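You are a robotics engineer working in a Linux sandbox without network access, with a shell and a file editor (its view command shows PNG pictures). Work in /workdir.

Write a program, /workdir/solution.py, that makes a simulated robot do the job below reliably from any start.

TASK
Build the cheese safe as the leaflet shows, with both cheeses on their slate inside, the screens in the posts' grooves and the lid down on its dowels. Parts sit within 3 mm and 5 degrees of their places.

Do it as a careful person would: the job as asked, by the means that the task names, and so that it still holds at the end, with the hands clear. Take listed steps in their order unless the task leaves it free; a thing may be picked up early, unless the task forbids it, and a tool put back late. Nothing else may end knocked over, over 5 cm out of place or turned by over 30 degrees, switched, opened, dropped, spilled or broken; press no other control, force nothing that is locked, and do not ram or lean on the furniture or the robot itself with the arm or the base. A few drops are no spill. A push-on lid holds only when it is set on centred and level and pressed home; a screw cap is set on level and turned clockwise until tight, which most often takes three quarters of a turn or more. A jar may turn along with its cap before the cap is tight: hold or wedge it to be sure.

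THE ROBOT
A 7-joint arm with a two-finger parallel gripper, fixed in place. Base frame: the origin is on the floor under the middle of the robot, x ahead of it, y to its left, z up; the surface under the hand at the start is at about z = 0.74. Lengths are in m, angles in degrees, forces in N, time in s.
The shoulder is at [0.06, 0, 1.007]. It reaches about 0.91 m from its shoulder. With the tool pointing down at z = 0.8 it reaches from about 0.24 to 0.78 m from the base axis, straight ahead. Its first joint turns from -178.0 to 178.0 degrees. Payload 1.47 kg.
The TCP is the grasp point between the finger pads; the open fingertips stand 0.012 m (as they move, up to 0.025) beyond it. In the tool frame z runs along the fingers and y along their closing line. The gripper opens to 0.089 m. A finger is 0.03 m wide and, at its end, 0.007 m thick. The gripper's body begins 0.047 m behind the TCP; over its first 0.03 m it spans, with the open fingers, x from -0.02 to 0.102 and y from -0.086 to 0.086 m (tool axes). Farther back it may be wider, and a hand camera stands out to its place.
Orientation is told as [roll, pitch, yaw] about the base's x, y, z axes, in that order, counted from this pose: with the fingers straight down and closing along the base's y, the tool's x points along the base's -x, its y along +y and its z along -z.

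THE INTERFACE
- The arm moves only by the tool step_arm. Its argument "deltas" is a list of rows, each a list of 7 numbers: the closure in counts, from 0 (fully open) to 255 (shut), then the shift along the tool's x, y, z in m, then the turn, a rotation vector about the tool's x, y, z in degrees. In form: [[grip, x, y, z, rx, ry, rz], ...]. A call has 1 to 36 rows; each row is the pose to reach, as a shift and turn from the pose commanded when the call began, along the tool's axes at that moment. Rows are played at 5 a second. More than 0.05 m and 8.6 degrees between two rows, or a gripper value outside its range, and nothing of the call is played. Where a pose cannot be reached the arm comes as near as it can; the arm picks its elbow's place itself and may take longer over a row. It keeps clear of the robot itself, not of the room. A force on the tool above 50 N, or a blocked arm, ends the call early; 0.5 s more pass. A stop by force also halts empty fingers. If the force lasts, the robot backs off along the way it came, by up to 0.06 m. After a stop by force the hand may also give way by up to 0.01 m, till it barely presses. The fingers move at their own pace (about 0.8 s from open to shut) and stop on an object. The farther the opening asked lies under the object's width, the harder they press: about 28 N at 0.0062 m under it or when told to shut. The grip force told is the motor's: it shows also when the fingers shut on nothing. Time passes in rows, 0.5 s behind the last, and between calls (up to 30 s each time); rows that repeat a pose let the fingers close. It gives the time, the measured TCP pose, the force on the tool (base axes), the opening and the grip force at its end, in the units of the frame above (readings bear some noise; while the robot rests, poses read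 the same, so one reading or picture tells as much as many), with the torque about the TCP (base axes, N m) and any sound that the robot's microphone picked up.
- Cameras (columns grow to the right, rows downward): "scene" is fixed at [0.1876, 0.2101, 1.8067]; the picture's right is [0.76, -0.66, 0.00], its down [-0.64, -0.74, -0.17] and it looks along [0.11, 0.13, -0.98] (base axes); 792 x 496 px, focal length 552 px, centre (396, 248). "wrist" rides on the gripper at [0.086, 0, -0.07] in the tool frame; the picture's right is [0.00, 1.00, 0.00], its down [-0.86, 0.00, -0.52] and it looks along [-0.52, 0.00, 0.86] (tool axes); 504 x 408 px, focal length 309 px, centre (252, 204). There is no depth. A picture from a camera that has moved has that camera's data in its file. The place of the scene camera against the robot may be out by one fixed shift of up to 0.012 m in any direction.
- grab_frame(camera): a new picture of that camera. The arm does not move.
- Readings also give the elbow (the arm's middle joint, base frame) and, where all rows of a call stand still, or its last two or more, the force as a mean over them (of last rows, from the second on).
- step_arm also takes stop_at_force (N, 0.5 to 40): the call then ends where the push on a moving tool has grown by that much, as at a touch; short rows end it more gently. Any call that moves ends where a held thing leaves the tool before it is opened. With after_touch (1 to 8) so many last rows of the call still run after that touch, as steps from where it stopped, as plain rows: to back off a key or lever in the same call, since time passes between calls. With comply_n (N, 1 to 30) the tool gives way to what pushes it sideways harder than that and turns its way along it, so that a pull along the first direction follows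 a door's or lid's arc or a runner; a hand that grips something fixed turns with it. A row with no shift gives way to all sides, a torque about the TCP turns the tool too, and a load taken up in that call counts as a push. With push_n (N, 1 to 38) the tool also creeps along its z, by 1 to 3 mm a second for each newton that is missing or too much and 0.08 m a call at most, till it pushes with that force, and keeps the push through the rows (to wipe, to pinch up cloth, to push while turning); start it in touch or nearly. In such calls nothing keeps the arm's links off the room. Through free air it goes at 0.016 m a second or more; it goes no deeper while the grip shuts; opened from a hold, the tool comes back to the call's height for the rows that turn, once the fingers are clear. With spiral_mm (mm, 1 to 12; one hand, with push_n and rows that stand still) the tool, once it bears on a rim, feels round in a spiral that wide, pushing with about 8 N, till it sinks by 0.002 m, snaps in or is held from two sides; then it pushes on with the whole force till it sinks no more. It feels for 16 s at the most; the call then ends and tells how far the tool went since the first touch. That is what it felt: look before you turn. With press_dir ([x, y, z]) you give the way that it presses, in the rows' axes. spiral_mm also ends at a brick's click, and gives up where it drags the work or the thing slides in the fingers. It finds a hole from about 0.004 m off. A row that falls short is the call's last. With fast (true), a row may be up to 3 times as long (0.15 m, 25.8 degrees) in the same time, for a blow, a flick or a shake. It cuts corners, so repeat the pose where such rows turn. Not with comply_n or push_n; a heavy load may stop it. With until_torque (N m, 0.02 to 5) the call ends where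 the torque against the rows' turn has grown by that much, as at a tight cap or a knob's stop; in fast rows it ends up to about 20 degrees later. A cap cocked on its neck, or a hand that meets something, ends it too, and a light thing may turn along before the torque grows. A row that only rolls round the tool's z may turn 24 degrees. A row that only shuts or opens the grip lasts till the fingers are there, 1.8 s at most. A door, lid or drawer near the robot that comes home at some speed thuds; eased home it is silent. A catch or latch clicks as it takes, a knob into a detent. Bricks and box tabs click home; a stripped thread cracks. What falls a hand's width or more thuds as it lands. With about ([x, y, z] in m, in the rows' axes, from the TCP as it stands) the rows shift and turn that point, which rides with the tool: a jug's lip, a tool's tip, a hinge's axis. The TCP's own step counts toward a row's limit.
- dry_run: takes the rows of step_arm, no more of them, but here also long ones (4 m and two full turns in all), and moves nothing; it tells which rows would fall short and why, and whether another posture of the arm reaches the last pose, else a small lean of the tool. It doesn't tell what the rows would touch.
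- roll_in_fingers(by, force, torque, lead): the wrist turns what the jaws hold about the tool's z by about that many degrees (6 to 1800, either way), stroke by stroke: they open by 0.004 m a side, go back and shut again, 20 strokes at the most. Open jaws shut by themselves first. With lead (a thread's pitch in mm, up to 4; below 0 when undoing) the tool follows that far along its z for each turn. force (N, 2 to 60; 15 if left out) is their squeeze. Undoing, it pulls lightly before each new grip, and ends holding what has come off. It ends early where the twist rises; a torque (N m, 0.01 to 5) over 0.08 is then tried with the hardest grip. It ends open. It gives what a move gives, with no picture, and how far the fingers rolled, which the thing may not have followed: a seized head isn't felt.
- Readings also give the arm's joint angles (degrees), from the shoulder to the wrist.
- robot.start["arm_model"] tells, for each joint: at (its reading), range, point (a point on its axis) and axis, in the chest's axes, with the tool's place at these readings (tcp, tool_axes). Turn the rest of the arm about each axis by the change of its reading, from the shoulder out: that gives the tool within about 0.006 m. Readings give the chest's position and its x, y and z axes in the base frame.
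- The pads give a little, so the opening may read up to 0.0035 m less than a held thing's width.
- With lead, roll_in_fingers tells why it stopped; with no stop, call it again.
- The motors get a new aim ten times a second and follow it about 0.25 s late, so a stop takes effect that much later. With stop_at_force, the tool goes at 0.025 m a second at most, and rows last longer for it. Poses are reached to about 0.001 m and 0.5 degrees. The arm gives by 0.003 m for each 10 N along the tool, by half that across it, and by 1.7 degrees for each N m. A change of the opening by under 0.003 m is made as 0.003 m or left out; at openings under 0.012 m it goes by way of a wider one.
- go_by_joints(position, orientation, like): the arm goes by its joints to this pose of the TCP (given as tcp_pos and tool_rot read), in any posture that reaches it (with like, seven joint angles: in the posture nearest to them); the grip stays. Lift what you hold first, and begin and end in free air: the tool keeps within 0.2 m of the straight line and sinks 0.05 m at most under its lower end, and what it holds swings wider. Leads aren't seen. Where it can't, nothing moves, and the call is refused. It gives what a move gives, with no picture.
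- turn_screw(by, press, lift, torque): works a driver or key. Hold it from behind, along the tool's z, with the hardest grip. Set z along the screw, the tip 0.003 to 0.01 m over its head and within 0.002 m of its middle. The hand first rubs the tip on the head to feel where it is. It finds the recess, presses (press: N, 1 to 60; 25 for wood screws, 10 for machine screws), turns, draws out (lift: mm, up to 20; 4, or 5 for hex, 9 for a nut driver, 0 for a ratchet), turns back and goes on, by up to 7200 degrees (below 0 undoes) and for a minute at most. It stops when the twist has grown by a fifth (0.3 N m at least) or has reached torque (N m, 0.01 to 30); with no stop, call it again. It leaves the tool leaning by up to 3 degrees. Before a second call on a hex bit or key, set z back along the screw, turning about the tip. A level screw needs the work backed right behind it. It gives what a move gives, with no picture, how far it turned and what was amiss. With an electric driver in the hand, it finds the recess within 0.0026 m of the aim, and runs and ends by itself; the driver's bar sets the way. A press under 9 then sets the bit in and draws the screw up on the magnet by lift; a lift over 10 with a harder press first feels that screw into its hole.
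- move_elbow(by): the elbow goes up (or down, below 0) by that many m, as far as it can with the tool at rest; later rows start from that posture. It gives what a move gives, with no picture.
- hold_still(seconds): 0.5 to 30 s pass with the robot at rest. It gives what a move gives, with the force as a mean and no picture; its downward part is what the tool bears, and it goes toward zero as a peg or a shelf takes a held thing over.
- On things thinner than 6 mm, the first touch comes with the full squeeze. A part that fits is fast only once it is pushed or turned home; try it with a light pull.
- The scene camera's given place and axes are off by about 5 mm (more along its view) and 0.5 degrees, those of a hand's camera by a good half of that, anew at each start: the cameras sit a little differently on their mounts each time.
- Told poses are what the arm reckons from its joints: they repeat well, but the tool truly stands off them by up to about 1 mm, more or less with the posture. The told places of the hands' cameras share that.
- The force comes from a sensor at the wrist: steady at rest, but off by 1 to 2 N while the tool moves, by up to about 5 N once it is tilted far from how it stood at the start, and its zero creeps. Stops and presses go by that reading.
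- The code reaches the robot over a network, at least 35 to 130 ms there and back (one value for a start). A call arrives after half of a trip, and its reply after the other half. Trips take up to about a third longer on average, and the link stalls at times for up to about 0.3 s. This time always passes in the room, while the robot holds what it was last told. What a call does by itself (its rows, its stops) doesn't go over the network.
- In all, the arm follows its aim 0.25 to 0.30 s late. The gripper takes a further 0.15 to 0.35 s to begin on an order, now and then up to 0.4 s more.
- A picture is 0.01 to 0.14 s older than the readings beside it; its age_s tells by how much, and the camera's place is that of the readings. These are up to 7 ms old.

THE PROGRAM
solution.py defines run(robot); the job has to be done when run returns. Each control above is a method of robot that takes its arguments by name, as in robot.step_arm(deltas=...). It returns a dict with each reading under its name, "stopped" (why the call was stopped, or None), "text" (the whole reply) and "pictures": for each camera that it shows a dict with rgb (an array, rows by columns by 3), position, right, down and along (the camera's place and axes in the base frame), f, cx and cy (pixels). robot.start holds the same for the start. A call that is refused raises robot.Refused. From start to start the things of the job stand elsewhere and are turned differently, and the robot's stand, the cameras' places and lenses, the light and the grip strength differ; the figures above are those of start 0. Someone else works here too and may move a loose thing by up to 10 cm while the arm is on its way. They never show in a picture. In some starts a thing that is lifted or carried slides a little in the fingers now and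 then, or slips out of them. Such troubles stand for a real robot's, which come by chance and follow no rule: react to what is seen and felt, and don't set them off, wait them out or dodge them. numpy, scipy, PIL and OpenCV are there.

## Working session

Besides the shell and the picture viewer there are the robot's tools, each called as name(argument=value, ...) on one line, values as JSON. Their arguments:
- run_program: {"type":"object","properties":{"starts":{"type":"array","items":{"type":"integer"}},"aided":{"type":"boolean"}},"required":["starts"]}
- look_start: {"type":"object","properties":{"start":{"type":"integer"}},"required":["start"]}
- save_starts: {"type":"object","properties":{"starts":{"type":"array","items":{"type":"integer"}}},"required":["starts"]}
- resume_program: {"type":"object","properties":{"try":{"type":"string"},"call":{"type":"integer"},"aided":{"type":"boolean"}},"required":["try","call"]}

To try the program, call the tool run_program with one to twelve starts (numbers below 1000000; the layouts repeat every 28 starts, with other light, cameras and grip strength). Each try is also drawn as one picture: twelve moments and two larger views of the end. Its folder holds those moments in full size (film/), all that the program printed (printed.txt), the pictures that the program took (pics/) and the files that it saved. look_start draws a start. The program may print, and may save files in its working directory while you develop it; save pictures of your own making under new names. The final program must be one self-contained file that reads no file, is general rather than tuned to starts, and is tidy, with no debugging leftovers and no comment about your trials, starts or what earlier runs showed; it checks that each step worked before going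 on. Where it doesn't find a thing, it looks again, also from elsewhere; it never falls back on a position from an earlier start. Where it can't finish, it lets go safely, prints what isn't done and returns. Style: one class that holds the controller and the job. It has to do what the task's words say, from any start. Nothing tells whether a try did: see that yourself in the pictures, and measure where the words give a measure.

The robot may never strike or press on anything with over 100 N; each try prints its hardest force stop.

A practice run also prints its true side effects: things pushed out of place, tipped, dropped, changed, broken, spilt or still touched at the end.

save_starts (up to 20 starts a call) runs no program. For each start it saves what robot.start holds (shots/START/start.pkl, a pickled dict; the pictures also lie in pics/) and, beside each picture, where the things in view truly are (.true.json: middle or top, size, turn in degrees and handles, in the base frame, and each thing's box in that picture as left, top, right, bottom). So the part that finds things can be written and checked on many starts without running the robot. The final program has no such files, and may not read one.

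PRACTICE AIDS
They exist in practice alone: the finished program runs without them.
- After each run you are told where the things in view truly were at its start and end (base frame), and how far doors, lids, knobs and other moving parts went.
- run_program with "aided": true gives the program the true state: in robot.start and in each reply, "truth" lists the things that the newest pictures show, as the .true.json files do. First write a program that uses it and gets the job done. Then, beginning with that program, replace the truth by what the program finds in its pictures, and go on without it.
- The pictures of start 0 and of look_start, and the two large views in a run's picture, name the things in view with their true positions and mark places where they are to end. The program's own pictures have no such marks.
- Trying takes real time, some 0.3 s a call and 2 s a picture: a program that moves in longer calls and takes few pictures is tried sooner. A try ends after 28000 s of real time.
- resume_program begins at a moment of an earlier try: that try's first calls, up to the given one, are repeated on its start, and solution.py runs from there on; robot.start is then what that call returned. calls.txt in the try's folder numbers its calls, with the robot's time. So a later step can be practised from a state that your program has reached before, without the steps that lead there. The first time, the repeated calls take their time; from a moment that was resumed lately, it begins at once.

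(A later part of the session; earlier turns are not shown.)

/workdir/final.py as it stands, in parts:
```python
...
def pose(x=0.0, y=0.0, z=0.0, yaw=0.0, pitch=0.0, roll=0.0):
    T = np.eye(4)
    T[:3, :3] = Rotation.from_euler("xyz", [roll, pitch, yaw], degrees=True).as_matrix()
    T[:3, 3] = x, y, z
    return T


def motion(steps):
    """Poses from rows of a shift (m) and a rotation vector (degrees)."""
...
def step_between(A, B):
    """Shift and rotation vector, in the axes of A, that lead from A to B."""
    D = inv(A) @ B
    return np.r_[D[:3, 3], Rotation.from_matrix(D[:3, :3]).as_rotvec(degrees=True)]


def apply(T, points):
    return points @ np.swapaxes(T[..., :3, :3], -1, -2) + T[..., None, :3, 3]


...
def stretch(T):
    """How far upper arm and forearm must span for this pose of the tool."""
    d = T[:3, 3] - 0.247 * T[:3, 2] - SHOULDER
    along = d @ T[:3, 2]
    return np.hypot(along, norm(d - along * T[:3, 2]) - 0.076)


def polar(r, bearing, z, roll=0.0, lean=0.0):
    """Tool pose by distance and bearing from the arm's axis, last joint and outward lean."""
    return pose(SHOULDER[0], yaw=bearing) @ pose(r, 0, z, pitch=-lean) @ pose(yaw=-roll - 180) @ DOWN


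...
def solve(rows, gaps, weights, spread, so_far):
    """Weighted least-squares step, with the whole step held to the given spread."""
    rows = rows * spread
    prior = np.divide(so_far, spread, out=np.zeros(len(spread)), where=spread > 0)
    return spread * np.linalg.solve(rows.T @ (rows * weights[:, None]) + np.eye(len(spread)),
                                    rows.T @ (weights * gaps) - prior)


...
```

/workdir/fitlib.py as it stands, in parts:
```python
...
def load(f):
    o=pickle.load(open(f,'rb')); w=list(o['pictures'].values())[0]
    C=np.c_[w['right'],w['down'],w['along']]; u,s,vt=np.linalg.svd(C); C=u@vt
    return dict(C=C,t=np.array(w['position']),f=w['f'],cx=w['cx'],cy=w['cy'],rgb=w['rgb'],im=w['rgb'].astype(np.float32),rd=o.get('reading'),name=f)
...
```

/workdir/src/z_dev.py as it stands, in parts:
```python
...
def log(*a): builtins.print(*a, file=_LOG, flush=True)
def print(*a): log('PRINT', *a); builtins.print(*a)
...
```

View /workdir/v/m.png

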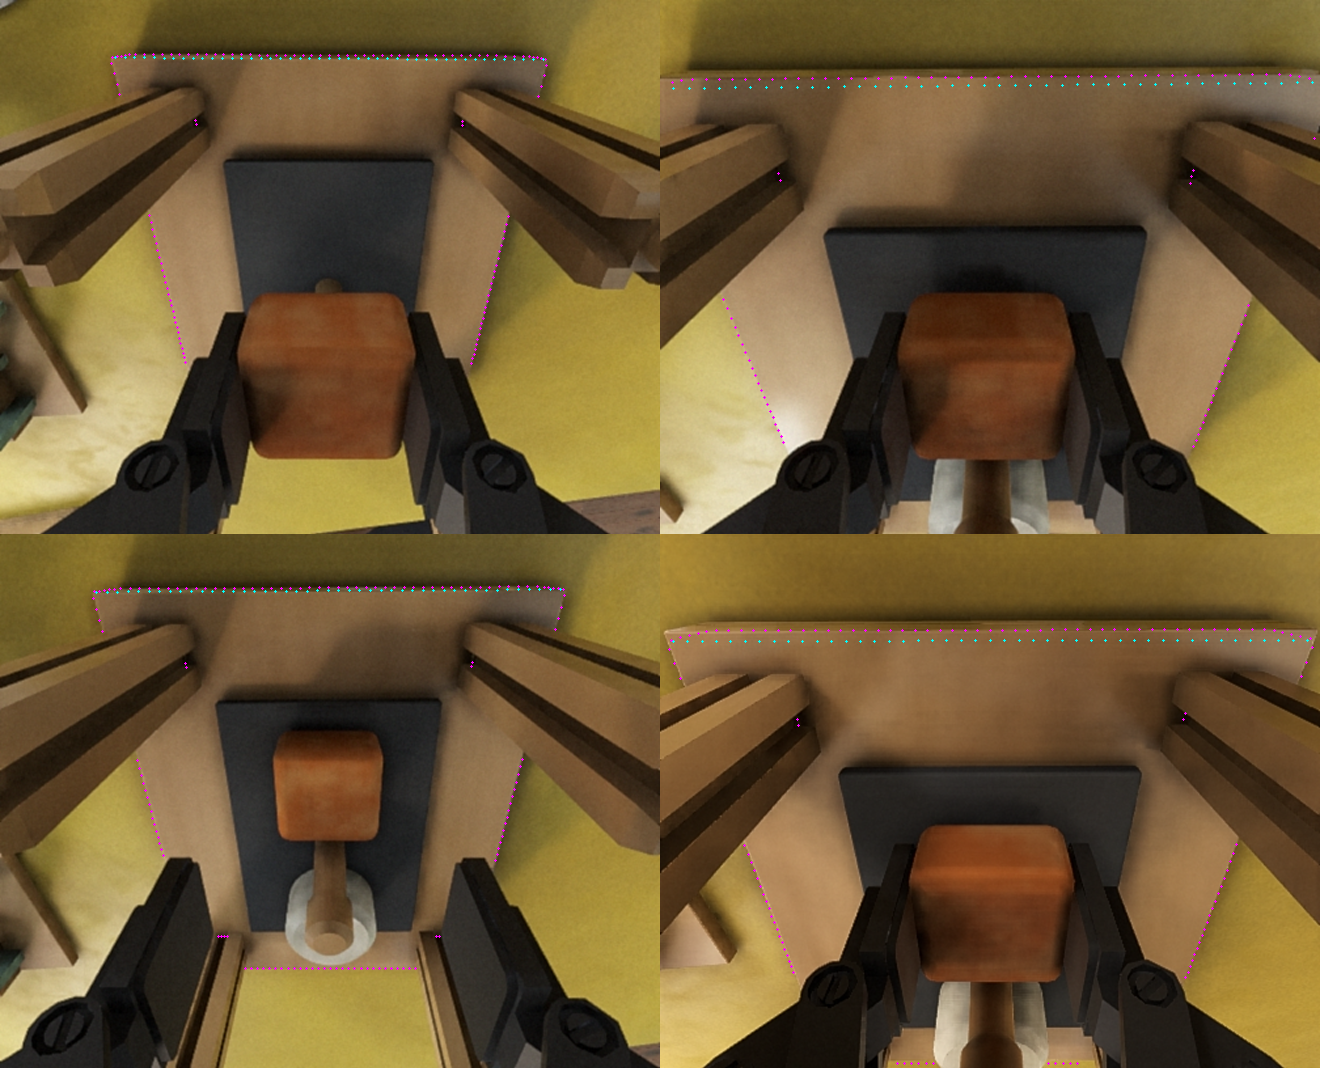

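```bash
cd /workdir && cat > show.sh <<'E'
#!/bin/bash
# show.sh run from to [width]
sed -n "/look $2 /,/look $3 /p" runs/$1/log.txt | sed 's/; the commanded pose[^{]*//; s/stopped in row [0-9]*: the force on the tool changed by as much as was asked/touch/; s/, .press_dir.: \[[^]]*\]//; s/  */ /g' | cut -c1-${4:-150}
E
chmod +x show.sh; ./show.sh 018_start12 53 67 | grep -v "match base"; ./show.sh 018_start22 27 30; ./show.sh 018_start21 70 72
```

```text
 look 53 call 175 t=318.4 z=0.996 r=0.594 tw=-66 tilt=0 J3=2 open=0.0056 gf=26.4
 match short screen q=0.93 moved [ 0.4 0.2 0.1 0. -0.1 -0.1] | vs truth [ 0.2 0.5 -0.5] yaw 0.1 tilt 1
 match short screen q=0.93 moved [ 0.6 0.2 3.2 0.1 -0.2 -0.1] | vs truth [ 0.2 0.4 -1.3] yaw 0.1 tilt 1
 HELD short screen True [ 0.1 0.2 -101.7] tilt 0.2 foot z 0.1539 T [0.01, -0.04, 0.0]
 look 54 call 177 t=319.7 z=0.995 r=0.594 tw=-67 tilt=0 J3=3 open=0.0056 gf=26.8
 match short screen q=0.91 moved [-0.5 -0.1 0.1 0. 0.1 0.1] | vs truth [-0.2 0.6 -0.4] yaw -0.3 tilt 0
 match short screen q=0.90 moved [-0.3 -0.1 2.9 0. -0. 0.1] | vs truth [-0.1 0.5 -1.6] yaw -0.2 tilt 0
 HELD short screen True [ -0.3 0.1 -101.7] tilt 0.2 foot z 0.1529 T [0.02, -0.07, 0.0]
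 look 55 call 179 t=321.0 z=0.994 r=0.594 tw=-67 tilt=0 J3=3 open=0.0056 gf=26.6
 match short screen q=0.90 moved [ 0.1 -0.1 0. -0. -0. 0. ] | vs truth [-0.2 0.6 0.4] yaw -0.2 tilt 0
 match short screen q=0.87 moved [ 0.3 -0.1 2.9 -0. -0.1 0.1] | vs truth [-0.1 0.4 -0.7] yaw -0.2 tilt 0
 HELD short screen True [ -0.2 0. -101.6] tilt 0.2 foot z 0.1528 T [0.0, -0.06, 0.0]
 stop touch{'stop_at_force': 10} short [ 0.1 -0.8 18.3 -0. 0. 0. ] F [-0.7, -0.5, 1.0] open 0.0056 t 329.0 call 181
 let go; in base [85.7 -0.1 20.3]
 grip 0.0220 -> 0.022 0.1 F [-0.5, 0.0, 0.2]
 look 56 call 184 t=332.1 z=0.932 r=0.594 tw=-67 tilt=0 J3=4 open=0.022 gf=0.0
 match short screen q=0.89 moved [ 0.7 0.6 5.9 0. -0.2 -0.1] | vs truth [-0. -0.2 5.6] yaw 0.4 tilt 0
 CHECK short screen False [ 0.7 0.6 5.9 0. -0.2 -0.1]
 grasp tilt 0 effort 0.14 seat 0.14 stretch 0.530
 look 57 call 186 t=333.4 z=0.938 r=0.594 tw=-67 tilt=0 J3=4 open=0.022 gf=0.0
 match short screen q=0.77 moved [ 0.1 0.6 0. 0.3 -0. 0.1] | vs truth [ 0.2 -0.3 5.6] yaw 0.5 tilt 0
 grip 0.0000 -> 0.0056 26.9 F [-0.5, -0.2, 0.3]
 look 58 call 192 t=342.1 z=1.015 r=0.594 tw=-67 tilt=0 J3=6 open=0.0056 gf=26.1
 match short screen q=0.95 moved [-1.8 0.2 -0.1 0. 0.3 -0. ] | vs truth [-0.4 1.3 5.6] yaw 0.5 tilt 0
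 match short screen q=0.95 moved [-1.6 0.2 2.3 0. 0.6 -0. ] | vs truth [-0.3 0.9 4. ] yaw 0.5 tilt 0
 HELD short screen True [ -1.8 0.4 -101.8] tilt 0.3 foot z 0.1729 T [0.02, -0.06, 0.0]
 look 59 call 195 t=344.6 z=0.995 r=0.594 tw=-67 tilt=1 J3=6 open=0.0056 gf=26.9
 match short screen q=0.93 moved [-0.2 -0.3 -0. 0. 0.1 -0.1] | vs truth [-0.1 1.2 5.4] yaw 0.5 tilt 0
 match short screen q=0.94 moved [ 0.4 -0.4 0.5 -0. -0. -0.1] | vs truth [0.1 0.7 2. ] yaw 0.4 tilt 0
 HELD short screen True [ -2. 0.1 -101.8] tilt 0.4 foot z 0.1528 T [0.0, -0.09, 0.0]
 look 60 call 197 t=345.8 z=0.994 r=0.594 tw=-67 tilt=1 J3=6 open=0.0056 gf=26.8
 match short screen q=0.94 moved [ 0.1 0.2 -0. 0. 0. 0. ] | vs truth [-0.7 2. 5.3] yaw 0.5 tilt 0
 match short screen q=0.95 moved [ 0.7 0.2 0.4 0. -0.2 -0. ] | vs truth [-0.6 1.5 1.8] yaw 0.4 tilt 0
 HELD short screen True [ -2. 0.3 -101.9] tilt 0.4 foot z 0.1516 T [0.02, -0.08, 0.01]
 look 61 call 199 t=347.1 z=0.995 r=0.593 tw=-67 tilt=1 J3=6 open=0.0056 gf=27.1
 match short screen q=0.94 moved [-0.1 -0.2 -0. -0. 0. -0. ] | vs truth [-0.2 1.2 5.4] yaw 0.5 tilt 0
 match short screen q=0.93 moved [ 0.4 -0.3 0.9 -0. -0. -0. ] | vs truth [-0.1 0.8 2.4] yaw 0.5 tilt 0
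 HELD short screen True [ -2.1 0.1 -101.9] tilt 0.5 foot z 0.1528 T [0.0, -0.07, 0.0]
 stop touch{'stop_at_force': 10} short [-0.2 -0.1 23.8 -0.3 -0.1 -0.1] F [-0.3, 0.0, 0.4] open 0.0056 t 354.9 call 201
 >> work_in short screen
 look 62 call 202 t=354.9 z=0.868 r=0.594 tw=-67 tilt=0 J3=4 open=0.0056 gf=26.6
 match short screen q=0.72 moved [ 0. 0.5 -0.1 -0.1 -0. -0.1] | vs truth [0.4 1.6 5.4] yaw 0.4 tilt 0
 match short screen q=0.71 moved [-0. 0.4 -3.2 0.2 -0.1 -0.2] | vs truth [ 0. 1.6 -1.7] yaw 0.3 tilt 0
 HELD short screen True [ -2.1 0.6 -102. ] tilt 0.4 foot z 0.0257 T [0.06, -0.08, 0.0]
 stop None {'push_n': 16, 'spiral_mm': 3} short [ 0.5 0.9 -0.5 0.7 -0.1 1.4] F [0.2, 1.0, 7.5] open 0.0056 t 372.4 call 203
 t: 372.4 tcp_pos: [0.4612, 0.4363, 0.8672] tool_rot: [0.3, -0.2, -64.3] force: [0.2, 1.0, 7.5] mean force: [-1.34, -0.13, 7.77] wrist_torque: [0.05, 
 stop touch{'stop_at_force': 10} short [ 0.4 -0.5 23. 0.3 -0.2 0.8] F [-1.0, -0.2, 1.1] open 0.0056 t 373.6 call 204
PRINT short screen: it doesn't go home; trying again
 look 63 call 207 t=378.5 z=1.014 r=0.594 tw=-67 tilt=1 J3=7 open=0.0056 gf=26.8
 match short screen q=0.92 moved [ 0.1 -0.1 -0. -0. 0. 0.2] | vs truth [-0.5 1.5 5.1] yaw 0.6 tilt 0
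 match short screen q=0.94 moved [ 0.6 -0.3 1.7 -0.1 -0.1 0.1] | vs truth [-0.4 1.1 2.7] yaw 0.5 tilt 0
 HELD short screen True [ -2. 0.5 -102. ] tilt 0.4 foot z 0.1724 T [0.01, -0.04, 0.0]
 look 64 call 210 t=380.9 z=0.994 r=0.593 tw=-67 tilt=0 J3=7 open=0.0056 gf=26.6
 match short screen q=0.92 moved [-0.4 -0.2 -0. 0.1 0.1 -0.1] | vs truth [-0.2 1.4 5. ] yaw 0.5 tilt 0
 match short screen q=0.94 moved [ 0.1 -0.2 0.8 0.1 -0.1 -0.1] | vs truth [-0.1 1. 1.9] yaw 0.5 tilt 0
 HELD short screen True [ -2.4 0.3 -102. ] tilt 0.6 foot z 0.1524 T [0.0, -0.02, 0.0]
 stop touch{'stop_at_force': 10} short [ 0.2 -1.3 23.2 0.3 -0.2 0.1] F [-0.9, 0.0, 0.8] open 0.0056 t 388.8 call 212
 >> work_in short screen
 look 65 call 213 t=388.8 z=0.867 r=0.595 tw=-67 tilt=0 J3=8 open=0.0056 gf=26.8
 match short screen q=0.76 moved [ 0. -0.4 -0.1 -0.1 -0.1 -0.1] | vs truth [-0.7 1.6 4.8] yaw 0.6 tilt 0
 match short screen q=0.69 moved [-0.2 -0.3 -0.8 0. 0. -0. ] | vs truth [-0.8 1.8 0.1] yaw 0.6 tilt 0
 HELD short screen True [ -2.4 -0.1 -102.1] tilt 0.5 foot z 0.0251 T [-0.01, -0.02, 0.02]
 stop None {'push_n': 16, 'spiral_mm': 3} short [ 0.2 2.1 -0.7 0.3 -0. 1. ] F [-1.1, 3.3, 7.1] open 0.0056 t 406.3 call 214
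 t: 406.3 tcp_pos: [0.4612, 0.436, 0.8665] tool_rot: [0.5, -0.3, -64.6] force: [-1.1, 3.3, 7.1] mean force: [-1.41, -0.01, 7.77] wrist_torque: [-0.05,
 stop touch{'stop_at_force': 10} short [-0.1 -0.3 22.2 0.5 -0.3 0.6] F [-0.8, -0.4, 0.6] open 0.0056 t 407.6 call 215
 let go; in base [86. 0.7 24.2]
 grip 0.0220 -> 0.022 0.1 F [-0.4, -0.2, 0.1]
 look 66 call 218 t=410.8 z=0.936 r=0.594 tw=-68 tilt=1 J3=10 open=0.022 gf=0.0
 match short screen q=0.82 moved [-0.1 0.4 1.2 -0. -0.1 0.5] | vs truth [-0.1 1.4 0.9] yaw -0.0 tilt 0
 CHECK short screen True [-0.1 0.4 1.2 -0. -0.1 0.5]
== short screen t 410.8 call 218
 grasp tilt 0 effort 0.07 seat 0.11 stretch 0.600
 look 67 call 220 t=414.3 z=0.919 r=0.670 tw=-49 tilt=0 J3=19 open=0.022 gf=0.0
 look 27 call 83 t=173.8 z=0.919 r=0.544 tw=50 tilt=0 J3=20 open=0.0419 gf=0.0
 match post holder q=0.94 moved [ 0.6 -0. -0.2 0. 0. 0. ] | vs truth [ 0.5 0.3 -0.2] yaw -0.4 tilt 0
 match post q=0.89 moved [ 0.1 -0.1 0. -0.1 0. -0.4] | vs truth [-0.1 0.4 -0.2] yaw -0.8 tilt 0
 NOT confirmed post [0.37]
 >> recover post
 look 28 call 85 t=176.6 z=1.109 r=0.504 tw=0 tilt=28 J3=8 open=0.0419 gf=0.1
 look 29 call 87 t=178.8 z=1.109 r=0.503 tw=-0 tilt=28 J3=16 open=0.0419 gf=0.1
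 match post holder q=0.91 moved [ 0.2 -0.5 0.3 0. 0. -0.1] | vs truth [ 0.3 -0. 0.3] yaw -0.5 tilt 0
 match post q=0.84 moved [ 0.1 -0.1 0. -0.1 -0.1 0.4] | vs truth [-0.2 0. -0.2] yaw -0.1 tilt 0
 grasp tilt 0 effort 0.05 seat 0.03 stretch 0.477
 look 30 call 89 t=181.5 z=0.920 r=0.543 tw=-40 tilt=0 J3=13 open=0.0419 gf=0.1
 look 70 call 242 t=436.4 z=0.855 r=0.736 tw=0 tilt=8 J3=-2 open=0.06 gf=0.0
 match lid q=0.97 moved [-0.3 -0.1 -0.4 0. 0. 0. ] | vs truth [ 0.2 0.2 -0.8] yaw -0.2 tilt 0
 look 71 call 245 t=440.6 z=0.786 r=0.736 tw=0 tilt=8 J3=-2 open=0.06 gf=0.1
 match lid q=0.22 moved [-6.6 -1.4 -0.5 0. 0. -0.2] | vs truth [-48.9 -50.4 -0.8] yaw -0.4 tilt 0
 NOT confirmed lid [0.45]
PRINT lid: it has moved; trying again
 let go; in base [ 263.1 -232. 0. ]
 grip 0.0600 -> 0.06 0.1 F [-0.2, 0.0, 1.0]
 >> recover lid
 >> find lid
 look 72 call 249 t=446.9 z=1.111 r=0.600 tw=-0 tilt=28 J3=-1 open=0.06 gf=0.0
```

```bash
cd /workdir && python - <<'E'
import pickle,numpy as np
s=pickle.load(open('shots/0/start.pkl','rb'));m=s['arm_model']
print({k:v for k,v in m.items() if k!='joints'})
for j in m['joints']: print(j)
E
grep -n "dry_run" *.py | grep -v -E "^(final|solution)" | cut -c1-200 | head; grep -rh -i -m2 -E "fall short|would reach|dry" runs/00*/printed.txt | cut -c1-400 | head -8
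```

```text
{'at': [55.66, -21.93, 0.37, 122.6, -0.02, 79.35, -124.22], 'range': [[-175.0, 175.0], [-116.0, 118.0], [-175.0, 175.0], [-3.0, 181.0], [-175.0, 175.0], [-95.0, 178.0], [-175.0, 175.0]], 'point': [[0.06, 0.0, 0.0], [0.06, 0.0, 0.0], [-0.0017, -0.0904, 0.2718], [0.0255, -0.05, 0.2914], [0.2217, 0.241, 0.3042], [0.2217, 0.241, 0.3042], [0.2644, 0.3038, 0.2071]], 'axis': [[0.0, 0.0, 1.0], [-0.8257, 0.5642, 0.0], [-0.2107, -0.3084, 0.9276], [-0.829, 0.5593, -0.0024], [0.55, 0.8144, -0.1851], [-0.829, 0.5592, -0.0027], [0.002, -0.0018, -1.0]], 'slides': [False, False, False, False, False, False, False], 'tcp': [0.2647, 0.3035, 0.0573], 'tool_axes': [[-1.0, -0.0038, -0.002], [-0.0038, 1.0, -0.0018], [0.002, -0.0018, -1.0]]}
{'stopped': None, 'text': 'would fall short: row 2 (row 2: the arm is stretched; short by 0.343 m and 0.0 degrees; no clear posture reaches the last pose from here)', 'would fall short': 'row 2 (row 2: the arm is stretched; short by 0.343 m and 0.0 degrees; no clear posture reaches the last pose from here)', 'truth': [{'name': 'cheese safe base', 'centre': [0.351, 0.339, 0.75], 'size': [0.216, 0.1Traceback (most recent call last):
  File "<stdin>", line 4, in <module>
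KeyError: 'joints'
```

```bash
cd /workdir && cat > ik.py <<'E'
from rp import *
m=pickle.load(open('shots/0/start.pkl','rb'))['arm_model']
P=np.array(m['point'])+(0,0,1.007);A=np.array(m['axis']);Q0=np.array(m['at']);RG=np.array(m['range'])
T0=pose(*(np.array(m['tcp'])+(0,0,1.007)));T0[:3,:3]=Rotation.from_matrix(np.array(m['tool_axes']).T).as_matrix()
def fk(q):
    M=np.eye(4);ps=[];ax=[]
    for p,a,d in zip(P,A,q-Q0):
        ps.append(apply(M,p[None])[0]);ax.append(M[:3,:3]@a)
        M=M@pose(*p)@motion(np.r_[0,0,0,a/norm(a)*d])@pose(*-p)
    T=M@T0;ps=np.array(ps);ax=np.array(ax)
    return T,np.r_[np.cross(ax,T[:3,3]-ps).T,ax.T*.2],ps
def go(q,G,n=6):
    for _ in range(n):
        T,J,ps=fk(q);s=step_between(T,G);e=np.r_[T[:3,:3]@s[:3],T[:3,:3]@np.radians(s[3:])*.2]
        q=np.clip(q+np.degrees(J.T@np.linalg.solve(J@J.T+1e-5*np.eye(6),e)),RG[:,0],RG[:,1])
    return q,norm(e),ps
if __name__=='__main__':
  for r in (.35,.5,.65):
    q0=go(np.array([0,10,0,90,0,80,0.]),polar(r,0,.83),30)[0]
    for lean in (-60,-45,45,60):
        s=f'r{r} {"cam up  " if lean>0 else "cam down"}{abs(lean)}'
        for tw in (0,45,90,135,160):
            q=q0.copy();q[6]=tw;worst=0
            for k in np.linspace(0,1,9)[1:]:
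                G=polar(r,0,.83,tw)@pose(pitch=lean*k);q,e,ps=go(q,G);worst=max(worst,e)
            s+=f' | {tw}: '+('ok ' if worst<.002 else 'NO ')+f's{stretch(G):.2f} J4-7 {q[3]:.0f},{q[4]:.0f},{q[5]:.0f},{q[6]:.0f}'
        print(s)
E
python ik.py
```

```text
r0.35 cam down60 | 0: ok s0.53 J4-7 95,-0,106,-0 | 45: ok s0.48 J4-7 107,26,98,15 | 90: ok s0.34 J4-7 135,54,81,23 | 135: ok s0.18 J4-7 163,92,49,25 | 160: ok s0.13 J4-7 181,0,-49,95
r0.35 cam down45 | 0: ok s0.47 J4-7 110,-0,90,-0 | 45: ok s0.43 J4-7 119,23,83,18 | 90: ok s0.32 J4-7 141,48,65,33 | 135: ok s0.18 J4-7 163,81,28,45 | 160: ok s0.14 J4-7 179,25,-34,111
r0.35 cam up  45 | 0: ok s0.13 J4-7 181,-0,-48,-0 | 45: ok s0.18 J4-7 163,-81,28,135 | 90: ok s0.32 J4-7 141,-48,65,147 | 135: ok s0.43 J4-7 119,-23,83,162 | 160: ok s0.47 J4-7 111,-10,88,172
r0.35 cam up  60 | 0: ok s0.15 J4-7 177,-0,-91,0 | 45: ok s0.18 J4-7 163,-92,49,155 | 90: ok s0.34 J4-7 135,-54,81,157 | 135: ok s0.48 J4-7 107,-26,98,165 | 160: ok s0.52 J4-7 98,-12,104,172
r0.5 cam down60 | 0: NO s0.68 J4-7 30,0,138,-0 | 45: ok s0.62 J4-7 57,24,113,32 | 90: ok s0.47 J4-7 106,50,76,40 | 135: ok s0.32 J4-7 137,98,46,31 | 160: ok s0.27 J4-7 142,142,34,13
r0.5 cam down45 | 0: ok s0.62 J4-7 56,0,112,-0 | 45: ok s0.58 J4-7 77,20,95,30 | 90: ok s0.46 J4-7 111,43,65,46 | 135: ok s0.33 J4-7 135,84,31,51 | 160: ok s0.29 J4-7 134,128,11,32
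r0.5 cam up  45 | 0: ok s0.28 J4-7 153,-0,-34,0 | 45: ok s0.33 J4-7 135,-84,31,129 | 90: ok s0.46 J4-7 111,-44,65,134 | 135: ok s0.58 J4-7 77,-20,95,150 | 160: ok s0.61 J4-7 61,-9,108,165
r0.5 cam up  60 | 0: ok s0.28 J4-7 154,-0,-64,0 | 45: ok s0.32 J4-7 137,-98,46,149 | 90: ok s0.47 J4-7 106,-50,76,140 | 135: ok s0.62 J4-7 57,-24,113,148 | 160: NO s0.66 J4-7 87,4,105,163
r0.65 cam down60 | 0: NO s0.83 J4-7 31,65,139,31 | 45: NO s0.76 J4-7 181,-175,178,175 | 90: ok s0.61 J4-7 60,36,81,61 | 135: ok s0.46 J4-7 108,59,15,56 | 160: ok s0.42 J4-7 123,9,-30,113
r0.65 cam down45 | 0: NO s0.77 J4-7 181,171,178,175 | 45: NO s0.72 J4-7 31,-20,113,55 | 90: ok s0.60 J4-7 67,30,73,65 | 135: ok s0.47 J4-7 107,45,19,82 | 160: ok s0.43 J4-7 118,23,-11,122
r0.65 cam up  45 | 0: ok s0.43 J4-7 121,0,-19,-0 | 45: ok s0.47 J4-7 107,-45,19,98 | 90: ok s0.60 J4-7 67,-30,73,115 | 135: NO s0.72 J4-7 1,0,125,134 | 160: NO s0.76 J4-7 95,-175,178,175
r0.65 cam up  60 | 0: ok s0.42 J4-7 124,-0,-44,-0 | 45: ok s0.46 J4-7 108,-59,15,124 | 90: ok s0.61 J4-7 60,-36,81,119 | 135: NO s0.76 J4-7 174,-113,-95,14 | 160: NO s0.81 J4-7 181,-175,-95,143
```

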